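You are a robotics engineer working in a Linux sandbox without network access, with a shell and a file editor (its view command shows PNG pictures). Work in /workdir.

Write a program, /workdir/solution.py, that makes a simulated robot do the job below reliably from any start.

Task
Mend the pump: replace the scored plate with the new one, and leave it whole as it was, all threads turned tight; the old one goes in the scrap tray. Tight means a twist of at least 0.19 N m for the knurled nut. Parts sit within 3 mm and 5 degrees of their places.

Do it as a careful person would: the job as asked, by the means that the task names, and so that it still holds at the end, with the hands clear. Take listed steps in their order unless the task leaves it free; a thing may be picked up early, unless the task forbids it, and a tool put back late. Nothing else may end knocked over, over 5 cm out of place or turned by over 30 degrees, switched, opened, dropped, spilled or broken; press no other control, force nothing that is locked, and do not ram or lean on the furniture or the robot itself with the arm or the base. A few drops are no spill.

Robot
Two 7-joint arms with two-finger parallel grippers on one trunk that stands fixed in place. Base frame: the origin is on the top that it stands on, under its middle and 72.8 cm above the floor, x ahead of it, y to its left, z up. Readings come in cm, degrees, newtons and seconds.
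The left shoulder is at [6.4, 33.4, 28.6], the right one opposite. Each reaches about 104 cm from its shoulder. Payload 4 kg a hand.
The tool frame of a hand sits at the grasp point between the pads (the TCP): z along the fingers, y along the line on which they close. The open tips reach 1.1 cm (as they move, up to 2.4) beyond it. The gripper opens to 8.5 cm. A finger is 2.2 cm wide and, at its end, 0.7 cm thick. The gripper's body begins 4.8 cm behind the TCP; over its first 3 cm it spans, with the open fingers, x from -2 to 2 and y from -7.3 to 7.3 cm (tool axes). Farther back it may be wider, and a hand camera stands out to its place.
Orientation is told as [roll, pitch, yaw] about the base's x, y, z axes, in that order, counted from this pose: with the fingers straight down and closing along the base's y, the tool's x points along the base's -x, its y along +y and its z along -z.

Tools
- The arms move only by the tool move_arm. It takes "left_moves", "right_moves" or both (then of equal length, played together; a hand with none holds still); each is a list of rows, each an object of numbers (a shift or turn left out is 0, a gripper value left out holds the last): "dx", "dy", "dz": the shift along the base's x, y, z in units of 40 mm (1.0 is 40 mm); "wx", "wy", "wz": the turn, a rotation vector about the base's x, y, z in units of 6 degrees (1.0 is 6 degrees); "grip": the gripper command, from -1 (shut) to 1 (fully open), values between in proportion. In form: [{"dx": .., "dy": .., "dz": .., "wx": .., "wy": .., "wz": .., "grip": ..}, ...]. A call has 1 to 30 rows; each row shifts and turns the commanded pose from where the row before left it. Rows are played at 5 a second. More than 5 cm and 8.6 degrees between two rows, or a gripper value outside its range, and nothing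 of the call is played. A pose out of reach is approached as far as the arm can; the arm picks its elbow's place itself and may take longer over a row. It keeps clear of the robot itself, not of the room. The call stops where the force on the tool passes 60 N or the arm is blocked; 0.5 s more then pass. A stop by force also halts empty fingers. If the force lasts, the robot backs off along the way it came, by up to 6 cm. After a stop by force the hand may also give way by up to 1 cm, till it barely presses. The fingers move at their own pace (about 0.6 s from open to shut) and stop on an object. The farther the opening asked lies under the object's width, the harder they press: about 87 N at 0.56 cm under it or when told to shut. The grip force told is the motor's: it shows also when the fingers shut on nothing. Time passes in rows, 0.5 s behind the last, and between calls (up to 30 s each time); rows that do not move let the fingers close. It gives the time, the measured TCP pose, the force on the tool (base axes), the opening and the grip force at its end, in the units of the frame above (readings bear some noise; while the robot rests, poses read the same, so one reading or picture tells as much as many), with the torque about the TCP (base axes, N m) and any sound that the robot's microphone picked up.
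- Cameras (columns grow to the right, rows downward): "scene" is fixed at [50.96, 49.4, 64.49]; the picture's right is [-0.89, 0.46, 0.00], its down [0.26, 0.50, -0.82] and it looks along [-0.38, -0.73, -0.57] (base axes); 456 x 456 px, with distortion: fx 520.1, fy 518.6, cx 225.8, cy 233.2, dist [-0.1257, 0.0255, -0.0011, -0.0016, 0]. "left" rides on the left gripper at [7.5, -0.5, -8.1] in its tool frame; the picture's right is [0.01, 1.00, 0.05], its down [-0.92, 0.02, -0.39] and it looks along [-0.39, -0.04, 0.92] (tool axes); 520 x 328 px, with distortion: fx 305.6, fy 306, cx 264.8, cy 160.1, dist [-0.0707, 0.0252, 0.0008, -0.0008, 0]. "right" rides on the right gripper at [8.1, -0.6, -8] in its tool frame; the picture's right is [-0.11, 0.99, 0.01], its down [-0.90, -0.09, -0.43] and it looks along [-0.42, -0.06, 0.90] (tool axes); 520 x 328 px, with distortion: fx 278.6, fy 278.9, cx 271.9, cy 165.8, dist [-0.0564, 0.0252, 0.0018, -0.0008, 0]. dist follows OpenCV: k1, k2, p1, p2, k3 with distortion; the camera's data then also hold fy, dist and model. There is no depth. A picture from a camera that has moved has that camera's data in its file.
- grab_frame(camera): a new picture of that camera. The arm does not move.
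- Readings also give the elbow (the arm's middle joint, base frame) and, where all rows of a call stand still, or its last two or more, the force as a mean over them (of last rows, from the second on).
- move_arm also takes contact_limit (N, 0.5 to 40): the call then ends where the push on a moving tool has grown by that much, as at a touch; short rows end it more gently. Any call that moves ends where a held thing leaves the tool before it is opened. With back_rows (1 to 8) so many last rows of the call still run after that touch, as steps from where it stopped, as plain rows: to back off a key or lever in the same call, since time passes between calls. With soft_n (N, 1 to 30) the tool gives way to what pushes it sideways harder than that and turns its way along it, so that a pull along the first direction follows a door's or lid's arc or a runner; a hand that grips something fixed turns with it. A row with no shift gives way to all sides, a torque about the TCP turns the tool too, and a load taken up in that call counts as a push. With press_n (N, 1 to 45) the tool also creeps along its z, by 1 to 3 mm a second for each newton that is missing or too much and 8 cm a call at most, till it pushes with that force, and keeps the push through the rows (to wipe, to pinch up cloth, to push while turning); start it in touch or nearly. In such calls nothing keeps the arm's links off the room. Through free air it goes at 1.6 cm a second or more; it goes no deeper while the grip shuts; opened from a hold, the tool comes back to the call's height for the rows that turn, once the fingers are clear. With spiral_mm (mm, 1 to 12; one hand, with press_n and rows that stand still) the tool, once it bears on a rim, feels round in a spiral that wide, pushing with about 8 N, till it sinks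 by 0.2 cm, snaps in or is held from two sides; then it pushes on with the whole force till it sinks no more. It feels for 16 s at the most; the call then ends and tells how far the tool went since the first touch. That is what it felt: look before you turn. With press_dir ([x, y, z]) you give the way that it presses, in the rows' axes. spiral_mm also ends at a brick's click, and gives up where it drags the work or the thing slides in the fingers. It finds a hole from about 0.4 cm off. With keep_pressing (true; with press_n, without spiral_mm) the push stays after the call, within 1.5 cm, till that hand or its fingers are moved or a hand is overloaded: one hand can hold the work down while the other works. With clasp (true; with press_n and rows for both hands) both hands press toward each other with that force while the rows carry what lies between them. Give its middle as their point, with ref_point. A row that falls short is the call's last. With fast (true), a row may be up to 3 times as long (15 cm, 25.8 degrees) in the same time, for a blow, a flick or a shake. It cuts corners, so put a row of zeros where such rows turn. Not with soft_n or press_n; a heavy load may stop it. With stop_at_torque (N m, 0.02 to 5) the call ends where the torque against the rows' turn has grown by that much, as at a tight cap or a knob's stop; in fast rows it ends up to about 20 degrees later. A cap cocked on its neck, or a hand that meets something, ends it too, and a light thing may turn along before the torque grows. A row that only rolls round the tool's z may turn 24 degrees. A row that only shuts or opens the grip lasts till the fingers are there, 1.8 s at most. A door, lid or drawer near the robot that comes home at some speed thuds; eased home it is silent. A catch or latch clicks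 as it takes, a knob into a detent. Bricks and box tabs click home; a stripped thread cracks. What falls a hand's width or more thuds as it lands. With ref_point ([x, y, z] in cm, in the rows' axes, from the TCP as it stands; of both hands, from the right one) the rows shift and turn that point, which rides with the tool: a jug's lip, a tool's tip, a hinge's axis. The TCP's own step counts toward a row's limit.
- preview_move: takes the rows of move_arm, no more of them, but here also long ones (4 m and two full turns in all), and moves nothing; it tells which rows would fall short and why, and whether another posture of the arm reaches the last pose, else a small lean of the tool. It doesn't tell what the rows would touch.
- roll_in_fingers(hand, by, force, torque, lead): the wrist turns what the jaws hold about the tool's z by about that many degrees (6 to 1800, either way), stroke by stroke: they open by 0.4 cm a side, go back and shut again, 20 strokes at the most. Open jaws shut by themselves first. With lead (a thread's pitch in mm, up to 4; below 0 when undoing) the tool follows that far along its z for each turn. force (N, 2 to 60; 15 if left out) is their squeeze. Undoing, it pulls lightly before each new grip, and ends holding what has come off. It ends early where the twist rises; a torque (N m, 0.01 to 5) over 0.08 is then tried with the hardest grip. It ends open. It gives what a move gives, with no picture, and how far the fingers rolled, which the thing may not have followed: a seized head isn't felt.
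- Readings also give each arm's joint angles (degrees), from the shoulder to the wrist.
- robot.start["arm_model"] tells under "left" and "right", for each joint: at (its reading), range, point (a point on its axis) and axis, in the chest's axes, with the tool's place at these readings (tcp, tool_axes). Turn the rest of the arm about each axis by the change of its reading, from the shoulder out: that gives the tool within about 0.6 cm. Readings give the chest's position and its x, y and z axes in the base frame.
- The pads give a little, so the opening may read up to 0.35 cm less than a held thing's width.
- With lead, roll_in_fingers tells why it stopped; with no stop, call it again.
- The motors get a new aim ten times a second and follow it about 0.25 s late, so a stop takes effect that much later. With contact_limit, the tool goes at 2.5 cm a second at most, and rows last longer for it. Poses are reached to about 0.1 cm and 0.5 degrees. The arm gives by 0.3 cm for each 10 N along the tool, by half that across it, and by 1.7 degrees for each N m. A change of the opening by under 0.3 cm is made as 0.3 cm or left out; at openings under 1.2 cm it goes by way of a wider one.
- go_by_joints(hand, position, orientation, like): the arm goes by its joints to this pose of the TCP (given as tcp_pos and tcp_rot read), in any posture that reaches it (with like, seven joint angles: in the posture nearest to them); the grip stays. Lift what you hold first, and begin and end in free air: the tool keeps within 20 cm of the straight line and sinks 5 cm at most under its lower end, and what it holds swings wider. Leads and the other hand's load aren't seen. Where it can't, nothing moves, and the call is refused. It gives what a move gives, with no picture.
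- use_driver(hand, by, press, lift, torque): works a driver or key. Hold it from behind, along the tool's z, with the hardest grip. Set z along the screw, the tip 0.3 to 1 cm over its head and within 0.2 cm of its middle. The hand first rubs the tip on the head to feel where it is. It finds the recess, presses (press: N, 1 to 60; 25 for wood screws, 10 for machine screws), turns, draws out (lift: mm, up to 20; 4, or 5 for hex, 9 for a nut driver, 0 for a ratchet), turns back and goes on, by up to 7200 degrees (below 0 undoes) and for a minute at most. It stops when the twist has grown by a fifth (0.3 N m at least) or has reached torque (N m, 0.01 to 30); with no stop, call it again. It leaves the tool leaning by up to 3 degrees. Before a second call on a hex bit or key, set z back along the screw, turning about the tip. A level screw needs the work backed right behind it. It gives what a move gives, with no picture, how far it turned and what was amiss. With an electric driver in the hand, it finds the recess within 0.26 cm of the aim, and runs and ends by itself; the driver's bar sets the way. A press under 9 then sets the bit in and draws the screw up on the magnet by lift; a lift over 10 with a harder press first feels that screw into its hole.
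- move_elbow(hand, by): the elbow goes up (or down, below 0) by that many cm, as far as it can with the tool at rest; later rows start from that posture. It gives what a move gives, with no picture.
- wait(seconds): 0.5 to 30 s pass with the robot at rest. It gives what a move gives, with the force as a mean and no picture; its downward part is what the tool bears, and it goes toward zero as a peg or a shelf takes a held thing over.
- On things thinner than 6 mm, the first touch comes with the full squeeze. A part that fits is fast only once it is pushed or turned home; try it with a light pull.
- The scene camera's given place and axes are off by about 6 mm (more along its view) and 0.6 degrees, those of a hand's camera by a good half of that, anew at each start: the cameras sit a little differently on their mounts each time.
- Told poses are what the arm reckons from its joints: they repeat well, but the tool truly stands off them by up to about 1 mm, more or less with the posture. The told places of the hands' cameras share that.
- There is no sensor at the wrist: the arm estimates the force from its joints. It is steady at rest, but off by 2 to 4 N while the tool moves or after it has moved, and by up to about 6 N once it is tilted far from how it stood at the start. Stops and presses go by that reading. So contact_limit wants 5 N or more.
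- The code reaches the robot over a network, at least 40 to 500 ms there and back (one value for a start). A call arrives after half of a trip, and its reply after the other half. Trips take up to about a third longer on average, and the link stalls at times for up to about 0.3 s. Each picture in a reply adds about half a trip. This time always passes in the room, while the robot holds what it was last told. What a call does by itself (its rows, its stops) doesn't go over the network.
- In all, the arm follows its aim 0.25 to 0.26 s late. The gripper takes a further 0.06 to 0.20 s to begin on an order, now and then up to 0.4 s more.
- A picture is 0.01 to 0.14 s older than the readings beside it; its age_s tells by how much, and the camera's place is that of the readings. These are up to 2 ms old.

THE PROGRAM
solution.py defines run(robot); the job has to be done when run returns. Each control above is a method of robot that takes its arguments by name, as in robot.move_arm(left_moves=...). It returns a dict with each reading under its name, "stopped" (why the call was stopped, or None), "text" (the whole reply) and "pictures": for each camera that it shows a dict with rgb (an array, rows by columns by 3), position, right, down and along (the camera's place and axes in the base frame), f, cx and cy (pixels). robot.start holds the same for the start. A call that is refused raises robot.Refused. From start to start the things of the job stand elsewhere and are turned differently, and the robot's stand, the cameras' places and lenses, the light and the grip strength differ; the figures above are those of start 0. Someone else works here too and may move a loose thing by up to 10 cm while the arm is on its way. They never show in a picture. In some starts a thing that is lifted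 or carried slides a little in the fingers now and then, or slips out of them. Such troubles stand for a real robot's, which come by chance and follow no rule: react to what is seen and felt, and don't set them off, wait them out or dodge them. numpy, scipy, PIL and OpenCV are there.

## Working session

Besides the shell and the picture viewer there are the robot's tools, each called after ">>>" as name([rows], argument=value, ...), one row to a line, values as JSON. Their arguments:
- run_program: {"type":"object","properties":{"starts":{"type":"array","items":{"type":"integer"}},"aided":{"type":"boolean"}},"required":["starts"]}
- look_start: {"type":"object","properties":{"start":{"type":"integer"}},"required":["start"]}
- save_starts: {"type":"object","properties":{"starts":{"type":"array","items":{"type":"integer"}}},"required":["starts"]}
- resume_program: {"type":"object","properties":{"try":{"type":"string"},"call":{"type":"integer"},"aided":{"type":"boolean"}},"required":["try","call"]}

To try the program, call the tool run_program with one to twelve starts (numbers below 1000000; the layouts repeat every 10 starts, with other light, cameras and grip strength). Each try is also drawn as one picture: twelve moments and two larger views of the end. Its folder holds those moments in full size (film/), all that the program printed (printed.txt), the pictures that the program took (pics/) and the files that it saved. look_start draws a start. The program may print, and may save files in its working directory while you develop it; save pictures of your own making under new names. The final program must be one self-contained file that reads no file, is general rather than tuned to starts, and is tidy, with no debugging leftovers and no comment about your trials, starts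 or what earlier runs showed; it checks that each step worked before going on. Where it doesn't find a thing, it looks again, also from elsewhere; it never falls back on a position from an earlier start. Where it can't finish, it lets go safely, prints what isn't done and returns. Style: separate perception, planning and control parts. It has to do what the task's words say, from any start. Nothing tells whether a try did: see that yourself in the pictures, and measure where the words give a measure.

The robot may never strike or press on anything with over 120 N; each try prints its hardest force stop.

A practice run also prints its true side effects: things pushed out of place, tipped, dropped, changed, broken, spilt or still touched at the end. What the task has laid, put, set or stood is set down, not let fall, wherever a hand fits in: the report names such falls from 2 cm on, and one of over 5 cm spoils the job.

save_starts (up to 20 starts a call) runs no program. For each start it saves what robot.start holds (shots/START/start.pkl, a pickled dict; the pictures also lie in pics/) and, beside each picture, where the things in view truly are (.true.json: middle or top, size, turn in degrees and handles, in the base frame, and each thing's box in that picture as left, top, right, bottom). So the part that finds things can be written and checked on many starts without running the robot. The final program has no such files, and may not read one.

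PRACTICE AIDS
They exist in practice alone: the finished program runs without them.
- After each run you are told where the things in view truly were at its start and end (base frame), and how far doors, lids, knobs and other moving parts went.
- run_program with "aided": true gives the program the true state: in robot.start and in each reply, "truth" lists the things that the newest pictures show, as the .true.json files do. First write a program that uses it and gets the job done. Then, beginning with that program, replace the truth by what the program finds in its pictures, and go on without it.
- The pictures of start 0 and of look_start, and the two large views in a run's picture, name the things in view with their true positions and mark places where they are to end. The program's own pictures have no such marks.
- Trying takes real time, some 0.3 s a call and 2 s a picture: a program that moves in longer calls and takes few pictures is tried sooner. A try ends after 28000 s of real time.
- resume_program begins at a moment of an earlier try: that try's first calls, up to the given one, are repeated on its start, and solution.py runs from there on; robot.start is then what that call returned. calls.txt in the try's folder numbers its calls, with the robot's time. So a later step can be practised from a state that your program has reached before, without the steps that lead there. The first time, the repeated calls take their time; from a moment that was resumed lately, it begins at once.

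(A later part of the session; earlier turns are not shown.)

```bash
cd /workdir && cat src/p5_control.py
```

```text
# ======================================================================================
# Control
# ======================================================================================

class Mishap(Exception):
    """A step did not work, and may be tried anew."""


class Missing(Mishap):
    """A search of the whole bench was in vain."""


class OutOfReach(Mishap):
    """The arm has no way to a pose, and stays in free air."""


READY, FOLDED = (9.5, 71.6, 98.9), (-8.0, 40.0, 60.0)  # the bends of shoulder, elbow and wrist
STILL = {"dx": 0.0}
TIGHT = 0.19  # N m
# The camera's side, its distance, and how far beside the pump it is aimed.
CALIBRATION_LOOKS = [(-135, 21, 2), (-90, 33, -11), (-45, 21, -4), (45, 21, 4), (90, 33, 11), (135, 21, -2)]


def rows_through(poses):
    steps = [np.r_[(end - start)[:3, 3] / 4, rotation_between(start, end) / 6] for start, end in zip(poses, poses[1:])]
    return [dict(zip(("dx", "dy", "dz", "wx", "wy", "wz"), step.tolist())) for step in steps]


def paced(way, pace, turn_pace=8.0, most=None):
    """Poses along the way, one for each row. Downward it goes slowly enough for a stop by force to be gentle."""
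    legs = list(zip(way, way[1:]))
    times = np.cumsum([0] + [max(*np.divide(difference(start, end), (pace, turn_pace)), (start - end)[2, 3] / 1.2, 1e-6)
                             for start, end in legs])
    count = min(int(np.ceil(times[-1])), most or np.inf)
    marks = np.interp(np.linspace(0, times[-1], count + 1), times, np.arange(len(way)))
    return [between(*legs[int(mark)], [mark % 1])[0] for mark in marks[:-1]] + [way[-1]]


class Arm:
    """One arm with its gripper and its camera."""

    def __init__(self, robot, hand):
        self.robot, self.hand = robot, hand
        self.read(robot.start)
        self.mount = inverse(self.pose) @ View(robot.start["pictures"][hand]).pose
        self.azimuth = bearing(self.pose[:2, 3] - COLUMNS[hand])  # a direction in which it is known to have room
        self.sense = np.sign(robot.start["arm_model"][hand]["axis"][0][2])
        self.white, self.correction, self.level = None, np.eye(4), None
        self.loaded, self.pressed = False, 0.0

    def read(self, reply):
        position, angles, self.opening, self.squeeze, force, moment, self.joints = (
            reply[f"{self.hand}_{name}"]
            for name in ("tcp_pos", "tcp_rot", "grip_width", "gripper_force", "ft_force", "moment", "joint angles"))
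        self.pose = frame(Rotation.from_euler("xyz", angles, degrees=True).as_matrix() * [-1, 1, -1], position)
        self.push, self.twist = force[2], moment[2]

    def look(self):
        picture = self.robot.grab_frame(camera=self.hand)["pictures"][self.hand]
        return View(picture, self.white, self.correction, self.pose, self.opening)

    def wait(self, seconds):
        self.read(self.robot.wait(seconds=seconds))

    def stand(self, bends):
        """Go by the joints into a posture high above the bench. The robot doesn't always find the way at once."""
        pitches = np.cumsum(bends)
        up, out = np.array([UPPER_ARM, FOREARM, WRIST_TO_TCP]) @ direction(pitches)
        pose = (shift(*COLUMNS[self.hand], SHOULDER_LEVEL) @ turn(z=self.azimuth) @ shift(out, 0, up)
                @ turn(y=pitches[2] - 180) @ FINGERS_DOWN)
        for twist in (0, 10, -10, 25, -25):
            angles = Rotation.from_matrix((pose @ turn(z=-twist))[:3, :3] * [-1, 1, -1]).as_euler("xyz", degrees=True)
            like = np.array([self.sense * self.azimuth, bends[0], 0, bends[1], 0, bends[2], self.sense * twist])
            with contextlib.suppress(self.robot.Refused):
                return self.read(self.robot.go_by_joints(hand=self.hand, position=pose[:3, 3].tolist(),
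                                                         orientation=angles.tolist(), like=like.tolist()))
        raise Mishap(f"the {self.hand} arm finds no way to its posture")

    def play(self, rows, **options):
        """Play rows. Tells whether they ran to their end."""
        for first in range(0, len(rows), 30):
            reply = self.robot.move_arm(**{f"{self.hand}_moves": rows[first:first + 30]}, **options)
            self.read(reply)
            if self.loaded and (self.squeeze < 3 or "left the tool" in (reply["stopped"] or "")):
                self.loaded = False
                raise Mishap("a part slipped out of the fingers")
            if reply["stopped"]:
                self.pressed = 0.0
                return False
        return True

    def grip(self, opening):
        """Move the fingers, and stop pressing. Tells by how much the twist on the tool fell as they moved."""
        before = self.twist
        self.play([{"grip": float(2 * opening / FULLY_OPEN - 1)}, STILL])
        fall = before - self.twist
        if self.pressed:
            self.aim_lower(-self.pressed)
        return fall

    def can_follow(self, way):
        rows = rows_through(paced(way, 3.0, most=30))
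        return "fall short" not in self.robot.preview_move(**{f"{self.hand}_moves": rows})["text"]

    def follow(self, way, pace, turn_pace=8.0, **options):
        return self.play(rows_through(paced(way, pace, turn_pace)) + [STILL], **options)

    def go(self, target, pace=1.2, within=0.06):
        """Go straight to a pose, and make up for what is missed."""
        for _ in range(3):
            distance, angle = difference(self.pose, target)
            if distance < within and angle < 7 * within:
                return
            if not self.follow([self.pose, target], pace):
                raise Mishap("the arm was stopped")
        if difference(self.pose, target)[0] > within + 0.3:
            raise Mishap("the arm fell short")

    def feel_to(self, target, pace=0.3):
        """Go straight to a pose, or till something is in the way. Tells how far off it stays."""
        while True:
            before = self.pose
            arrived = self.follow([self.pose, target], pace, contact_limit=9)
            if arrived or difference(before, target)[0] - difference(self.pose, target)[0] < 0.12:
                return difference(self.pose, target)[0]

    def ease_to(self, target, slack, spin):
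        """Slide a held part along its pins to a pose, wriggling it where it catches. Tells whether it got there."""
        for width in (0.1, 0.13, 0.2, 0.28, 0.2):
            if self.feel_to(target, 0.4) < slack + width:
                return True
            phases = np.arange(0, 721, 45)
            swell = np.sin(np.radians(phases / 4)) ** 2
            x, y = 1.3 * width * swell * direction(phases).T
            pivot = shift(*self.pose[:3, 3])
            wriggle = (shift(x, y, np.clip((target - self.pose)[2, 3], -0.25, 0.15)) @ pivot
                       @ turn(z=spin * width * swell * np.sin(np.radians(1.5 * phases))) @ inverse(pivot) @ self.pose)
            self.play(rows_through([self.pose, *wriggle]))
        return False

    def roll(self, angle, turn_pace=8.4, **options):
        """Turn the tool about its own axis, anticlockwise from above. Tells whether it went all the way."""
        return self.follow(self.pose @ turn(z=-np.linspace(0, angle, 4)), 1.0, turn_pace, **options)

    def press(self, force):
        """Bear down with about this force, unless what is under the tool gives way."""
        height, wanted = self.pose[2, 3], self.push + force
        while wanted - self.push > 4 and self.pressed < force / 17 and self.pose[2, 3] > height - 0.15:
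            self.aim_lower(min((wanted - self.push) / 25, 0.7))
            if not self.pressed:
                raise Mishap("the arm was stopped")

    def aim_lower(self, depth):
        """Aim the tool lower than it can go. The arm gives like a spring, and splays outward unless aimed inward."""
        self.pressed += depth
        inward = unit(COLUMNS[self.hand] - self.pose[:2, 3])
        self.play(rows_through([np.eye(4), shift(*0.28 * depth * inward, -depth)]))

    @property
    def wrist_is_straight(self):
        return abs(self.joints[5]) < 14

    def lift_elbow(self):
        """Rolling the tool swings the elbow out to the side, which straightens the wrist. Bring it back up if need be."""
        if abs(self.joints[2]) > (10 if self.wrist_is_straight else 25):
            self.read(self.robot.move_elbow(hand=self.hand, by=15))


class Mover:
    """Moves one hand at a time about the bench, and looks at things with it."""

    def __init__(self, robot):
        self.robot = robot
        self.arms = {hand: Arm(robot, hand) for hand in COLUMNS}
        self.arm = None  # the one in use; the other is folded out of its way
        self.held, self.grasp = None, None
        self.scene = Scene()
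        self.planner = Planner(self.scene)
        self.overviews = []
        self.pump_seen_by = None  # the arm that has seen the pump since it was last touched

    @property
    def load(self):
        return apply(inverse(self.grasp), self.held.shape.hull) if self.held else NO_LOAD

    def unfold(self, hand):
        """Bring an arm into its working posture, and the other out of its way. This also rights a wrist that is bent over."""
        if self.arm is not self.arms[hand] or (self.arm.joints[5] < 0 and not self.held):
            if self.arm:
                self.withdraw()
                self.arm.stand(FOLDED)
            self.arm = self.arms[hand]
            self.arm.stand(READY)

    def use(self, hand):
        self.unfold(hand)
        if self.arm.level is None:
            self.calibrate()
        self.scene.level = self.arm.level

    def withdraw(self):
        place = COLUMNS[self.arm.hand] + 38 * direction(self.arm.azimuth)
        self.travel(shift(*place, 42) @ turn(z=self.arm.azimuth) @ FINGERS_DOWN)

    def above(self, tool, opening=None):
        return Terrain(self.scene).above(tool, opening or self.arm.opening, self.load, wary=False)

    @contextlib.contextmanager
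    def trying(self, tool):
        """If something goes wrong at this pose of the tool, the planner is to shun it."""
        try:
            yield
        except Mishap:
            self.planner.refused.append((self.arm.hand, tool))
            raise

    def travel(self, goal, within=0.3):
        """Go to a pose in free air."""
        arm = self.arm
        way = Terrain(self.scene).route(arm.hand, arm.pose, goal, arm.opening, self.load)
        arm.lift_elbow()
        with self.trying(goal):
            if way is None or not arm.can_follow(way):
                raise OutOfReach("the arm has no way to where it is needed")
            if not arm.follow(way, 2.0 if self.held else 3.0):
                raise Mishap("the arm was stopped")
            if arm.wrist_is_straight:
                arm.lift_elbow()
            arm.go(goal, within=within)

    def look(self):
        for view in self.overviews:
            view.forget()
        if self.held:
            self.held.pose = self.arm.pose @ inverse(self.grasp)
        return self.arm.look()

    def look_at(self, target, distance, facing=None):
        arm = self.arm
        for _ in range(5):
            cost, tool = self.planner.viewpoint(arm.hand, arm.pose, arm.mount, self.load, target, distance, facing)
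            if not np.isfinite(cost):
                break
            with contextlib.suppress(OutOfReach):
                self.travel(tool)
                if not self.held and arm.opening < FULLY_OPEN - 0.5:
                    arm.grip(FULLY_OPEN)
                return self.look()
        raise OutOfReach("the arm can't get a look")

    def hand_to_see(self, target):
        def cost(arm):
            look = self.planner.viewpoint(arm.hand, arm.pose, arm.mount, NO_LOAD, target, 25)[0]
            return look + self.planner.CHANGE_OF_HANDS * (arm is not self.arm)
        return (self.arm if self.held else min(self.arms.values(), key=cost)).hand

    def survey(self):
        """Look all round from high up, with each hand in turn, and map the bench."""
        for arm in self.arms.values():
            arm.follow([arm.pose, shift(z=max(38 - arm.pose[2, 3], 0)) @ arm.pose], 3.0)
            arm.stand(READY)
            arm.stand(FOLDED)
        views = [View(self.robot.grab_frame(camera="scene")["pictures"]["scene"])]
        views[0].white = white_of(views)
        for arm in self.arms.values():
            arm.stand(READY)
            for angle in (-135, 90, 90, 90):
                arm.roll(angle)
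                views.append(arm.look())
            arm.roll(-135)
            arm.stand(FOLDED)
            arm.white = white_of(views[-4:])
            for view in views[-4:]:
                view.white = arm.white
        self.arm, self.overviews = None, views
        self.scene.map_bench(views, [])

    def feel_bench(self):
        """The bench's height as the hand in use reckons it."""
        arm = self.arm
        tool = self.planner.bare_spot(arm.hand, arm.pose)
        arm.grip(3.0)
        self.travel(shift(z=2.5) @ tool)
        if arm.feel_to(shift(z=-2.5) @ tool) < 0.3:
            raise Mishap("the bench wasn't felt")
        level = arm.pose[2, 3] - fingertip(arm.opening)
        arm.go(shift(z=3) @ arm.pose, within=0.3)
        return level

    def calibrate(self):
        """Find how the camera of the hand in use sits, by looks all round the pump; at first, the pump's size too."""
        arm, scene = self.arm, self.scene
        first = all(other.level is None for other in self.arms.values())
        scene.level = self.feel_bench()
        scene.move_pump(scene.on_bench(scene.pump.pose))
        views = []
        for side, distance, aside in CALIBRATION_LOOKS:
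            facing = bearing(scene.pump.centre[:2] - COLUMNS[arm.hand]) + side
            views.append(self.look_at(scene.pump.centre + at_height(aside * direction(facing + 90), 0), distance, facing))
        self.overviews += views
        sightings = scene.pump_sightings(views)
        if len(sightings) >= 4:
            arm.correction, pose, size = calibrate(sightings, scene.assembly, scene.on_bench(sightings[0][1]), 0.04 * first)
            scene.resize(size)
            scene.stand_pump(pose)
        elif first:
            scene.forget_pump()
            raise Mishap("the pump wasn't seen from enough sides")
        arm.level, self.pump_seen_by = scene.level, None

    def check_pump(self, view):
        self.pump_seen_by = self.arm if self.scene.spot_pump(view) else None
        if not self.pump_seen_by:
            raise Mishap("the pump isn't where it was")

    def look_at_pump(self):
        """Make sure of the pump's pose, from other sides if need be."""
        scene = self.scene
        facings = [None, *heading(scene.pump.pose) + np.array([0, 90, 180, 270])]
        if not any(scene.spot_pump(self.look_at(scene.pump.centre, 28, facing)) for facing in facings):
            raise Mishap("the pump isn't to be seen")
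        self.pump_seen_by = self.arm

    def find_pump(self):
        scene = self.scene
        hints = scene.sightings(scene.assembly, self.overviews, scene.level, np.arange(0, 360, 10))[:4]
< truncated lines 327-467 >
...uld not be farther off than given."""
        view, before = self.look(), part.pose
        if difference(part.pose, self.scene.seat_of(part))[0] < 3:
            self.check_pump(view)
        if not self.scene.spot(part, view):
            part.state = "lost"
            raise Mishap(f"the {part.name} isn't where it was")
        if length(apply(part.pose, part.shape.hull) - apply(before, part.shape.hull)).max() > within:
            raise Mishap(f"the {part.name} has moved")

    def close_on(self, part, grasp, hardest=False):
        """Bring the fingers down round a part, guided by sight, and close them."""
        arm = self.arm
        tool, width = part.pose @ grasp, part.width_in(grasp)
        opening = Terrain(self.scene, [part]).opening_at(tool, width)
        hover = shift(z=max(self.above(tool, opening)[2, 3] - tool[2, 3], 3.5))
        self.travel(hover @ tool)
        arm.grip(opening)
        for within, lift in ((2.0, hover), (0.6, np.eye(4))):
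            before = part.pose
            with self.trying(tool):
                self.see(part, within)
                tool = carried_along(part, before, tool)
                arm.go(lift @ tool)
                if lift is hover and arm.feel_to(tool, 0.5) > 0.3:
                    raise Mishap(f"the fingers didn't get round the {part.name}")
        if length(part.centre - self.scene.pump.centre) < 9:
            self.pump_seen_by = None
        with self.trying(tool):
            arm.grip(0 if hardest else max(width - 0.5, 0))
            if arm.squeeze < 5 or abs(arm.opening - width) > 0.45:
                raise Mishap(f"the fingers didn't close on the {part.name}")

    def take_up(self, part):
        self.held, self.grasp, part.state = part, inverse(part.pose) @ self.arm.pose, "held"
        self.arm.loaded, part.fell, self.misses = True, False, 0

    def check_hold(self, view):
        if not self.scene.spot_held(self.held, view, self.arm.pose):
            raise Mishap(f"the {self.held.name} isn't to be seen in the fingers")
        self.grasp = inverse(self.held.pose) @ self.arm.pose

    def pick(self, part, move):
        self.use(move.hand)
        if move.place == "seat" and self.pump_seen_by is not self.arm:
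            self.look_at_pump()
        if part.is_nut and part.state == "seated":
            self.unscrew(part)
        else:
            self.close_on(part, move.grasp)
            self.scene.note_spin(part)
            self.take_up(part)
        self.rise()
        self.check_hold(self.look())

    def put(self, part, move):
        (self.insert if move.place == "seat" else self.set_down)(part, move)
        self.let_go(part)
        self.rise(3.5)
        self.see(part)

    def set_down(self, part, move):
        """Lower the held part till it touches the bench or the tray's floor."""
        arm, wary = self.arm, shift(z=(TRAY_HEIGHT + 1) * (move.place == "tray"))
        self.travel(self.above(wary @ move.goal @ self.grasp))
        self.check_hold(self.look())
        tool = move.goal @ self.grasp
        arm.go(self.above(wary @ tool), within=0.2)
        if arm.feel_to(shift(z=-0.12) @ tool) > 0.6:
            if move.place == "tray":
                self.rise(3)
                self.find_tray()
            else:
                self.scene.note_obstacle(part, move.goal)
            raise Mishap(f"something is in the way of the {part.name}")

    def insert(self, part, move):
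        """Lower the held part into its seat; a nut, onto the start of its thread."""
        arm, scene = self.arm, self.scene

        def hover():
            self.travel(self.above(part.twin_near(scene.seat_of(part), move.goal) @ self.grasp))
            return self.look()

        if self.pump_seen_by is not arm and not part.is_round:
            self.look_at_pump()
        view = hover()
        self.check_hold(view)
        if part.is_round:
            self.check_pump(view)
        elif not scene.shows_pump(view):  # a plate may hide all of it
            if not scene.shows_pump(self.look_at(scene.pump.centre, 28)):
                self.look_at_pump()
            self.check_hold(hover())
        tool = part.twin_near(scene.seat_of(part), part.pose) @ self.grasp
        entry = shift(z=part.design.entry * part.scale - part.seat[2, 3] + 0.3) @ tool
        arm.go(shift(z=arm.pose[2, 3] - tool[2, 3]) @ tool, within=0.2)
        self.pump_seen_by = None
        if arm.feel_to(entry, 0.5) < 0.3:
            arm.go(entry)
            end, slack = (0.4, 0.45) if part.is_nut else (-0.08, 0.12)
            if arm.ease_to(shift(z=end) @ tool, slack, part.wriggle):
                return
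        self.misses += 1
        raise Mishap(f"the {part.name} doesn't go into its seat")

    def let_go(self, part):
        arm = self.arm
        part.pose, part.state = arm.pose @ inverse(self.grasp), "loose"
        self.held, arm.loaded = None, False
        arm.grip(Terrain(self.scene, [part]).opening_at(arm.pose, part.width_in(self.grasp)))

    def shove(self, part):
        """Shove a part that the fingers can't get round."""
        move = self.planner.shove(part, self.arm.hand)
        if not np.isfinite(move.cost):
            part.state = "lost"
            raise Mishap(f"no hand can get at the {part.name}")
        self.use(move.hand)
        arm, tool = self.arm, part.pose @ move.grasp
        self.travel(self.above(shift(z=3.5) @ tool, 4.0))
        arm.grip(4.0)
        self.see(part, 0.7)
        self.planner.refused.append((arm.hand, tool))
        arm.grip(NEARLY_SHUT)
        arm.feel_to(shift(z=-1) @ tool)
        arm.press(7)
        offset = (move.goal @ move.grasp - tool)[:2, 3]
        part.pose, part.state, self.pump_seen_by = move.goal, "lost", None
        arm.follow([arm.pose, shift(*offset) @ arm.pose], 0.4, contact_limit=18)
        arm.grip(NEARLY_SHUT)
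        self.rise(6)

    def retrieve(self, part):
        """Find a lost part; it may just have fallen into its seat."""
        if self.scene.is_in_seat(part):
            self.use(self.hand_to_see(part.centre))
            guess, view = replace(part), self.look_at(part.centre, 22)
            self.check_pump(view)
            if self.scene.spot(guess, view) and guess.state == "seated":
                return self.scene.place(part, guess.pose)
        self.find(part)

    def bring(self, part, place):
        """Bring a part to its seat, into the tray, onto the bench or home.

        If it fell where it is to stay, set it down anew. If it keeps missing its seat, grasp it anew from the bench.
        """
        for _ in range(14):
            if part.state == "lost":
                self.retrieve(part)
            there = self.scene.is_at(part, place)
            if there and (not part.fell or part.is_nut or place == "bench"):
                return
            next_place = "bench" if self.held and self.misses > 2 else place
            move = self.planner.move(part, next_place, self.arm.hand, self.grasp if self.held else None)
            if np.isfinite(move.cost):
                (self.put if self.held else self.pick)(part, move)
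            elif there:
                return
            elif part.state == "loose":
                self.shove(part)
            else:
                raise Mishap(f"no hand can move the {part.name}")
        raise Mishap(f"the {part.name} doesn't stay where it is put")

    def slide_pump(self, goal, slack=1.2):
        """Slide the closed pump over the bench, as far toward the goal as a hand can, unless it stands near it."""
        scene = self.scene
        terrain = Terrain(scene, scene.whole_pump)
        for pose in between(scene.pump.pose, scene.on_bench(goal), [1, 0.85, 0.7]):
            distance, angle = difference(scene.pump.pose, pose)
            if distance < slack and angle < 7 * slack:
                return
            move = self.planner.slide(terrain, pose, self.arm.hand)
            if np.isfinite(move.cost):
                break
        else:
            raise Mishap("no hand can slide the pump")
        self.use(move.hand)
        arm, cover = self.arm, scene.parts["cover"]
        self.close_on(cover, move.grasp)
        arm.go(scene.on_bench(pose) @ inverse(scene.pump.pose) @ arm.pose, 0.5, 0.08)
        scene.move_pump(scene.on_bench(pose))
        arm.grip(cover.width + 1.2)
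        self.rise()
        self.check_pump(self.look())
        if difference(scene.pump.pose, pose)[0] > 1.2:
            raise Mishap("the pump didn't slide along")

    def grip_nut(self, nut, way, hardest):
        """Grip a nut at the start of a stroke, anticlockwise (1) or clockwise (-1). Gives the stroke's angle."""
        arm = self.arm
        tools = self.planner.strokes(Terrain(self.scene, [nut]), arm.hand, nut, nut.pose)[::way]
        if len(tools) < 8:
            raise Mishap(f"there is no room to turn the {nut.name}")
        if difference(arm.pose, tools[0])[0] > 1:
            self.close_on(nut, inverse(nut.pose) @ tools[0], hardest)
        else:
            arm.grip(nut.width + 0.9)
            if abs(arm.joints[2]) > 58:
                arm.roll(twist_of(arm.hand, tools[len(tools) // 2]) - twist_of(arm.hand, arm.pose))
                arm.lift_elbow()
            arm.roll(twist_of(arm.hand, tools[0]) - twist_of(arm.hand, arm.pose))
            before = nut.pose
            self.see(nut, 1.0)
            arm.go(carried_along(nut, before, tools[0]))
            arm.grip(0 if hardest else nut.width - 0.45)
        return 6.0 * (len(tools) - 1)

    def turn_nut(self, nut, angle, step=360):
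        """Turn the gripped nut, with a look after each step. Tells whether the pump stayed behind, as it should."""
        count = int(np.ceil(abs(angle) / step))
        for _ in range(count):
            before = self.scene.pump.pose
            if abs(angle) < 20:
                self.arm.roll(angle, 4)
            else:
                self.arm.roll(angle / count, stop_at_torque=0.5 if angle < 0 else 1.0)
            self.see(nut)
            if np.sign(angle) * heading(self.scene.pump.pose @ inverse(before)) > 3 + 0.015 * abs(angle) / count:
                return False
        return True

    def hold_harder(self, by=13):
        self.hold_down = np.clip(self.hold_down + by, 10, 36)

    def loosen(self, nut):
        """Start a nut turning. At the very top of its thread it may be caught, till it is turned in a little."""
        if self.scene.rise_of(nut) > 0.45:
            self.grip_nut(nut, -1, False)
            self.arm.press(6)
            self.turn_nut(nut, -60, 30)
            return
        for _ in range(4):
            self.grip_nut(nut, 1, True)
            self.arm.press(self.hold_down)
            if self.turn_nut(nut, 15) and self.turn_nut(nut, 15):
                return
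            self.hold_harder()
        raise Mishap(f"the {nut.name} doesn't turn")

    def unscrew(self, nut):
        """Undo a nut till it rises no more and is seen to come off its stud, and keep hold of it."""
        self.loosen(nut)
        highest, idle = -np.inf, 0
        for count in range(60):
            stroke = self.grip_nut(nut, 1, False)
            if self.scene.rise_of(nut) > highest + 0.06:
                highest, idle = self.scene.rise_of(nut), 0
            if not self.turn_nut(nut, stroke, 360 if count else 30):
                raise Mishap(f"the pump turns with the {nut.name}")
            idle += stroke
            if idle > 560:
                if self.comes_off(nut):
                    return
                idle = 0
        raise Mishap(f"the {nut.name} doesn't come off")

    def comes_off(self, nut):
        """Lift the gripped nut a little. If the pump comes along, let it down again."""
        arm, low = self.arm, self.arm.pose
        self.take_up(nut)
        arm.follow([low, shift(z=0.9) @ low], 0.3)
        if self.scene.pump_stands_flat(self.look()):
            return True
        arm.go(low, 0.3)
        self.let_go(nut)
        self.see(nut)
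        return False

    def screw_down(self, nut):
        """Run a nut down its stud till it is about a turn from its seat. If it binds, take it off again."""
        self.bring(nut, "seat")
        for count in range(60):
            free = 360 * (self.scene.rise_of(nut) - 0.1) / THREAD_PITCH
            if free < 60:
                return
            stroke = self.grip_nut(nut, -1, False)
            self.arm.press(6)
            if not self.turn_nut(nut, -min(stroke, free), 360 if count else 40):
                if self.scene.rise_of(nut) < 0.25:
                    return
                self.unscrew(nut)
                break
        raise Mishap(f"the {nut.name} doesn't run down its stud")

    def strain(self, nut):
        """Turn a nut in by short steps, for a stroke at most, till it resists. Gives the twist that it then bears.

        The wrist's reading drifts as the arm moves, so the twist is measured by its fall as the fingers let go.
        """
        arm = self.arm
        stroke = self.grip_nut(nut, -1, True)
        lowest, readings = arm.pose[2, 3] - 0.3, []
        arm.press(self.hold_down)
        for _ in range(int(stroke // 10)):
            if not self.turn_nut(nut, -10):
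                self.hold_harder()
                break
            if arm.pose[2, 3] < lowest:  # the fingers slide down the nut
                self.hold_harder(-5)
                break
            readings.append(arm.twist)
            if surely_over(readings, TIGHT, 0.35):
                break
        on_cover = arm.pose[2, 3] < lowest - 0.15
        return arm.grip(nut.width + 0.9) * (not on_cover)

    def tighten(self, nut):
        """Turn a nut, with the pump pressed onto the bench, till it is measured to be tight."""
        self.screw_down(nut)
        twists, before = self.twists.setdefault(nut, []), self.scene.pump.pose
        for count in itertools.count():
            if surely_over(twists, TIGHT, 0.22):
                break
            if count == 8 or difference(self.scene.pump.pose, before)[1] > 22:
                raise Mishap(f"the {nut.name} doesn't get tight")
            twists.append(self.strain(nut))
        self.rise(3.5)
        self.see(nut)
        if self.scene.rise_of(nut) > 0.15:
            raise Mishap(f"the {nut.name} stays high on its stud")
        print(f"The {nut.name} is tight: it bore {twists[-1]:.2f} N m.")


def surely_over(readings, value, doubt):
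    """Whether the last few readings lie over the value by more than their doubt, which is less for more of them."""
    return any(np.mean(readings[-count:]) > value + doubt / np.sqrt(count) for count in range(1, len(readings) + 1))


def carried_along(part, before, tool):
    """The tool's pose at a part that has moved from a pose; a round part's spin doesn't matter."""
    pose = part.pose
    if part.is_round:
        pose = pose @ turn(z=heading(inverse(pose) @ before))
    return pose @ inverse(before) @ tool
```

```bash
cd /workdir && cat src/p6_job.py && cat dev/stations.py | head -60 && cat /tmp/m4.py && cat dev/ed.py
```

```text
# ======================================================================================
# The job
# ======================================================================================

STRIP_ORDER = ["coupling", "first nut", "second nut", "cover", "seal plate", "idler gear", "drive gear", "gear case"]


class Repair(Fitter):
    """The steps of the repair."""

    def __init__(self, robot):
        super().__init__(robot)
        self.home = self.station = None

    def find_things(self):
        scene = self.scene
        if scene.pump.pose is None:
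            self.find_pump()
        self.use(self.planner.station().hand or self.arm.hand)
        self.home = scene.pump.pose
        self.find_tray()
        new_plate = scene.parts["new plate"]
        self.find(new_plate)
        new_plate.pose = new_plate.twin_near(new_plate.pose, scene.pump.pose)
        scene.rest_home = scene.rest.pose
        scene.map_bench(self.overviews, scene.things([new_plate]))

    def set_up(self):
        """Stand the pump where one hand can work on it, and keep room on the bench for its parts."""
        self.station = self.planner.station()
        if not np.isfinite(self.station.cost):
            self.station = Move(0, self.arm.hand, goal=self.home)
        self.take_station()
        self.reserve_room(self.station.hand)

    def reserve_room(self, hand):
        """The parts that can roll get the best places, unless that leaves no room for a plate."""
        places = {"scored plate": "tray", "new plate": "seat"}
        errands = [(part, places.get(name, "bench")) for name, part in self.scene.parts.items()]
        if not self.planner.reserve(sorted(errands, key=lambda errand: not errand[0].is_round), hand):
            self.planner.reserve([errand for errand in errands if not errand[0].is_round], hand)

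    def take_station(self):
        """Slide the pump to its station, unless it stands near there and well within the hand's reach."""
        scene, hand = self.scene, self.station.hand
        cost = self.planner.station_cost(Terrain(scene, scene.whole_pump), hand, scene.pump.pose)
        self.slide_pump(self.station.goal, 1.2 if np.isfinite(cost) else 0.5)
        self.use(hand)

    def take_off(self, part):
        if part.is_nut and not self.held:
            self.take_station()
        self.bring(part, "bench")
        self.planner.reserved.pop(part, None)

    def scrap(self, part):
        if not self.held or self.scene.tray.pose is None:
            self.find_tray()
        self.bring(part, "tray")
        self.find_tray()
        if not self.scene.is_at(part, "tray"):
            raise Mishap(f"the {part.name} isn't in the tray")

    def fit(self, part):
        self.planner.reserved.clear()
        if part.name == "new plate" and part.state == "loose":
            self.find(part)  # for where its rest is by now
        self.bring(part, "seat")
        if part.is_nut:
            self.take_station()
            self.tighten(part)

    def put_back(self):
        for slack in (0.15, 0.17, 0.2):
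            self.slide_pump(self.home, slack)

    def put_rest_back(self):
        """The rest is light, and the new plate may have dragged or knocked it."""
        if self.scene.rest_home is not None:
            if not self.held:
                self.find_rest()
            self.bring(self.scene.rest, "home")

    def steps(self):
        parts = self.scene.parts
        return [
            ("look round", self.survey),
            ("find the pump, the scrap tray and the new plate", self.find_things),
            ("make room for the work", self.set_up),
            *[(f"take off the {name}", self.take_off, parts[name]) for name in STRIP_ORDER],
            ("put the scored plate in the scrap tray", self.scrap, parts["scored plate"]),
            *[(f"fit the {name}", self.fit, parts[name]) for name in ["new plate", *reversed(STRIP_ORDER)]],
            ("stand the pump where it stood", self.put_back),
            ("see that the plate rest stands where it stood", self.put_rest_back),
            ("draw the hand back", self.withdraw),
        ]

    def give_up(self):
        """Set down what is held, on the bench or else right here, and draw the hand back."""
        with contextlib.suppress(*self.troubles):
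            self.recover()
            if self.held:
                self.attempt(self.bring, self.held, "bench")
        with contextlib.suppress(*self.troubles):
            if self.held:
                self.arm.feel_to(shift(z=-self.arm.pose[2, 3]) @ self.arm.pose)
                self.let_go(self.held)
        with contextlib.suppress(*self.troubles):
            if self.arm:
                self.attempt(self.withdraw)


def run(robot):
    repair = Repair(robot)
    steps = repair.steps()
    for done, (_, *step) in enumerate(steps):
        try:
            repair.attempt(*step)
        except repair.troubles as trouble:
            repair.give_up()
            print(f"Stopped, as {trouble}. Not done: " + "; ".join(words for words, *_ in steps[done:]) + ".")
            return
    print("The pump is mended.")
import sys; sys.path.insert(0,'/workdir/dev')
from dv import *
import simplan, __main__
__main__.Refused=type("Refused",(Exception,),{})
def state_before(run,word):
    for l in open(run+'/log.txt'):
        if l.startswith('STEP') and word in l:
            f=f"{run}/state_{l.split()[1][1:]}.pkl"; rep=shim.restore(f); sc=rep.scene
            if not hasattr(sc,'rest') or not isinstance(sc.rest,Part): sc.rest,sc.rest_home=Part("plate rest",design=REST,state="lost"),None
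            return rep
def margin(pl,hand,pose):
    sc=pl.scene; t=Terrain(sc,[sc.pump,*sc.parts_that_are('seated')]); 
    for d in np.arange(0.2,3.1,0.2):
        for a in range(0,360,45):
            q=shift(*d*direction(a))@pose
            if any(len(pl.strokes(t,hand,sc.parts[n],q@sc.parts[n].seat))<8 for n in ('first nut','second nut')): return d
    return 3
if __name__=='__main__':
  for run in sys.argv[1:]:
    rep=state_before(run,'set_up')
    if rep is None: continue
    pl,sc=rep.planner,rep.scene; t0=time.time(); st=pl.station()
    print(run[5:],f"{st.cost:.0f}",st.hand,np.round(difference(st.goal,sc.pump.pose),1),shim.P(M,st.goal),'margin',round(margin(pl,st.hand,st.goal),1),f'{time.time()-t0:.1f}s',flush=True)
import sys; sys.path.insert(0,'/workdir/dev')
from stations import *
for run in sys.argv[1:]:
    rep=state_before('runs/'+run,'set_up') or state_before('runs/'+run,'test'); simplan.remap(rep.scene); print(run[-3:],end=' '); simplan.simulate(rep)
import glob
def sub(old,new,count=1):
    hits=[f for f in sorted(glob.glob('/workdir/src/p*.py')) if old in open(f).read()]
    n=sum(open(f).read().count(old) for f in hits)
    assert n==count or (count==0 and n), (n,old[:90])
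    for f in hits:
        s=open(f).read(); open(f,'w').write(s.replace(old,new))
def fun(name,new,cls=None):
    """replace a whole def (with its decorators kept) by new text; empty text deletes it"""
    import ast
    for f in sorted(glob.glob('/workdir/src/p*.py')):
        s=open(f).read(); t=ast.parse(s)
        for top in t.body:
            nodes=[top] if cls is None else top.body if isinstance(top,ast.ClassDef) and top.name==cls else []
            for n in nodes:
                if isinstance(n,(ast.FunctionDef,ast.ClassDef)) and n.name==name:
                    L=s.split('\n'); a,b=n.lineno-1,n.end_lineno
                    if not new:
                        a-=len(n.decorator_list)
                        while L[a-1]=='': a-=1
                    L[a:b]=new.strip('\n').split('\n') if new else []; open(f,'w').write('\n'.join(L)); return
    raise KeyError(name)
```

```bash
cd /workdir && sed -n 320,472p src/p5_control.py
```

```text
        if not any(scene.spot_pump(self.look_at(scene.pump.centre, 28, facing)) for facing in facings):
            raise Mishap("the pump isn't to be seen")
        self.pump_seen_by = self.arm

    def find_pump(self):
        scene = self.scene
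        hints = scene.sightings(scene.assembly, self.overviews, scene.level, np.arange(0, 360, 10))[:4]
        for pose in hints + [shift(*place, scene.level) for place in scene.bench.stations([25, 0])]:
            target = pose[:3, 3] + 4 * UP
            self.unfold(self.hand_to_see(target))
            view = self.look_at(target, 30)
            scene.stand_pump(scene.on_bench(pose))
            match = scene.match_pump(view, 14, np.arange(0, 360, 8), FREE)
            if match.support > SURE and tilt(match.pose) < 8 and abs(match.pose[2, 3]) < 5:
                scene.stand_pump(scene.on_bench(match.pose))
                scene.map_bench(self.overviews + [view], scene.things())
                return
            scene.forget_pump()
        raise Mishap("the pump isn't to be seen")

    def find_tray(self):
        """Look for the tray where it was or seems to be, from several sides; else all over the bench."""
        scene = self.scene
        hinted = scene.tray.pose is not None or scene.spot_tray(self.overviews)
        for place in [scene.tray.centre[:2]] if hinted else scene.bench.stations(scene.pump.centre):
            target, views = np.append(place, scene.level + TRAY_HEIGHT), []
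            self.use(self.hand_to_see(target))
            for facing in (None, 0, 120, 240) if hinted else (None,):
                views.append(self.look_at(target, 32, facing))
                views[-1].clear = views[-1].sight_past(scene.parts_that_are("held"))
                if scene.spot_tray(views):
                    self.overviews += views
                    return
        scene.tray.pose = None
        raise Mishap("the scrap tray isn't to be seen")

    def find_rest(self):
        """Look for the new plate's rest where it was last, and then all over the bench."""
        scene = self.scene

        def shows_near(target, radius):
            self.use(self.hand_to_see(target))
            return scene.spot_rest([self.look_at(target, 30)], target, radius)

        for place in [scene.rest.centre, *at_height(scene.bench.stations(scene.rest.centre + 5), scene.level)]:
            with contextlib.suppress(OutOfReach):
                if shows_near(place, 22) and shows_near(scene.rest.centre, 6):
                    return
        raise Missing("the plate rest isn't to be seen on the bench")

    def find(self, part):
        """Look for a part: where it was last or seems to be, and then all over the bench."""
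        scene, dismissed = self.scene, []
        if part.pose is None:
            hints = scene.sightings(part.shape, self.overviews, scene.level + 1, np.arange(0, 180, 10))[:4]
        else:
            hints = [part.pose]
        targets = [pose[:3, 3] for pose in hints or [scene.pump.pose]]
        for target in targets + list(at_height(scene.bench.stations(targets[0] + 5), scene.level)):
            views, matches = self.seek(part, target, 30, 22)
            for match in distinct(dismissed + matches, 2)[len(dismissed):][:3]:
                dismissed.append(match)
                if part.is_round or match.support < BEYOND_DOUBT:
                    match = best_of(self.seek(part, replace(part, pose=match.pose).centre, 21, 1.5)[1])
                if match.support > (SEEN if part.is_round else SURE):
                    scene.place(part, match.pose)
                    scene.spot_neighbours(part, views)
                    scene.spot_rest(views, part.centre, part.shape.radius + 6)  # it may bar the fingers
                    self.overviews += views
                    return
        raise Missing(f"the {part.name} isn't to be seen on the bench")

    def seek(self, part, target, distance, radius):
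        """Looks from all round a target, and the matches of a part in them. For a plate, one clear look will do."""
        views, matches = [], []
        self.use(self.hand_to_see(target))
        outward = bearing(target[:2] - COLUMNS[self.arm.hand])
        for facings in ([None], outward + np.array([-115, 0, 115])):
            for facing in facings:
                with contextlib.suppress(OutOfReach):
                    views.append(self.look_at(target, distance, facing))
            if len(views) > part.is_round:
                matches = self.scene.locate(part, views, target, radius)
            if best_of(matches).support > BEYOND_DOUBT:
                break
        return views, matches


class Fitter(Mover):
    """Handles the pump's parts."""
    ATTEMPTS = 16

    def __init__(self, robot):
        super().__init__(robot)
        self.hold_down = 10  # the force on a nut that keeps the pump from turning on the bench
        self.twists = {}  # those measured on each nut
        self.misses = 0  # how often the held part failed to go into its seat
        self.troubles = (Mishap, robot.Refused, ValueError, IndexError)  # the last two come of an empty search

    def attempt(self, step, *arguments):
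        """Do a step, anew after each mishap. Raises the last mishap if it never works."""
        failures = 0
        self.planner.refused.clear()
        while True:
            try:
                if failures:
                    self.recover()
                return step(*arguments)
            except self.troubles as trouble:
                failures += self.ATTEMPTS // 2 if isinstance(trouble, Missing) else 1
                if failures >= self.ATTEMPTS:
                    raise
                print(f"Trying anew, as {trouble}.")

    def recover(self):
        """Take note of a dropped part, bring the hand up into free air, and see whether the pump was moved."""
        arm, part = self.arm, self.held
        if not arm:
            return
        if part and not arm.loaded:
            self.scene.drop(part, arm.pose @ inverse(self.grasp))
            self.held = self.pump_seen_by = None
            arm.wait(2.0)
        if not self.held and (part or arm.squeeze > 3 or arm.pressed):
            arm.grip(min(arm.opening + 1.2, FULLY_OPEN))
        self.rise()
        if arm.level is not None and not self.pump_seen_by:
            with contextlib.suppress(Mishap):
                self.look_at_pump()

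    def rise(self, least=0.0):
        """Lift the hand and its load clear of the things; where the other arm bars that, a little away from it."""
        arm = self.arm
        target = self.above(shift(z=least) @ arm.pose)
        if difference(arm.pose, target)[0] < 0.3:
            return
        away = shift(*unit(arm.pose[:2, 3] + COLUMNS[arm.hand] - sum(COLUMNS.values())))
        if self.held:
            if not any(arm.ease_to(pose, 0.4, self.held.wriggle) for pose in (target, away @ target)):
                raise Mishap(f"the {self.held.name} doesn't come free")
            return
        try:
            arm.go(target, within=0.3)
        except Mishap:
            arm.go(away @ target, within=0.5)

    def see(self, part, within=np.inf):
        """Look at a part from here, where it should not be farther off than given."""
        view, before = self.look(), part.pose
        if difference(part.pose, self.scene.seat_of(part))[0] < 3:
            self.check_pump(view)
        if not self.scene.spot(part, view):
            part.state = "lost"
```

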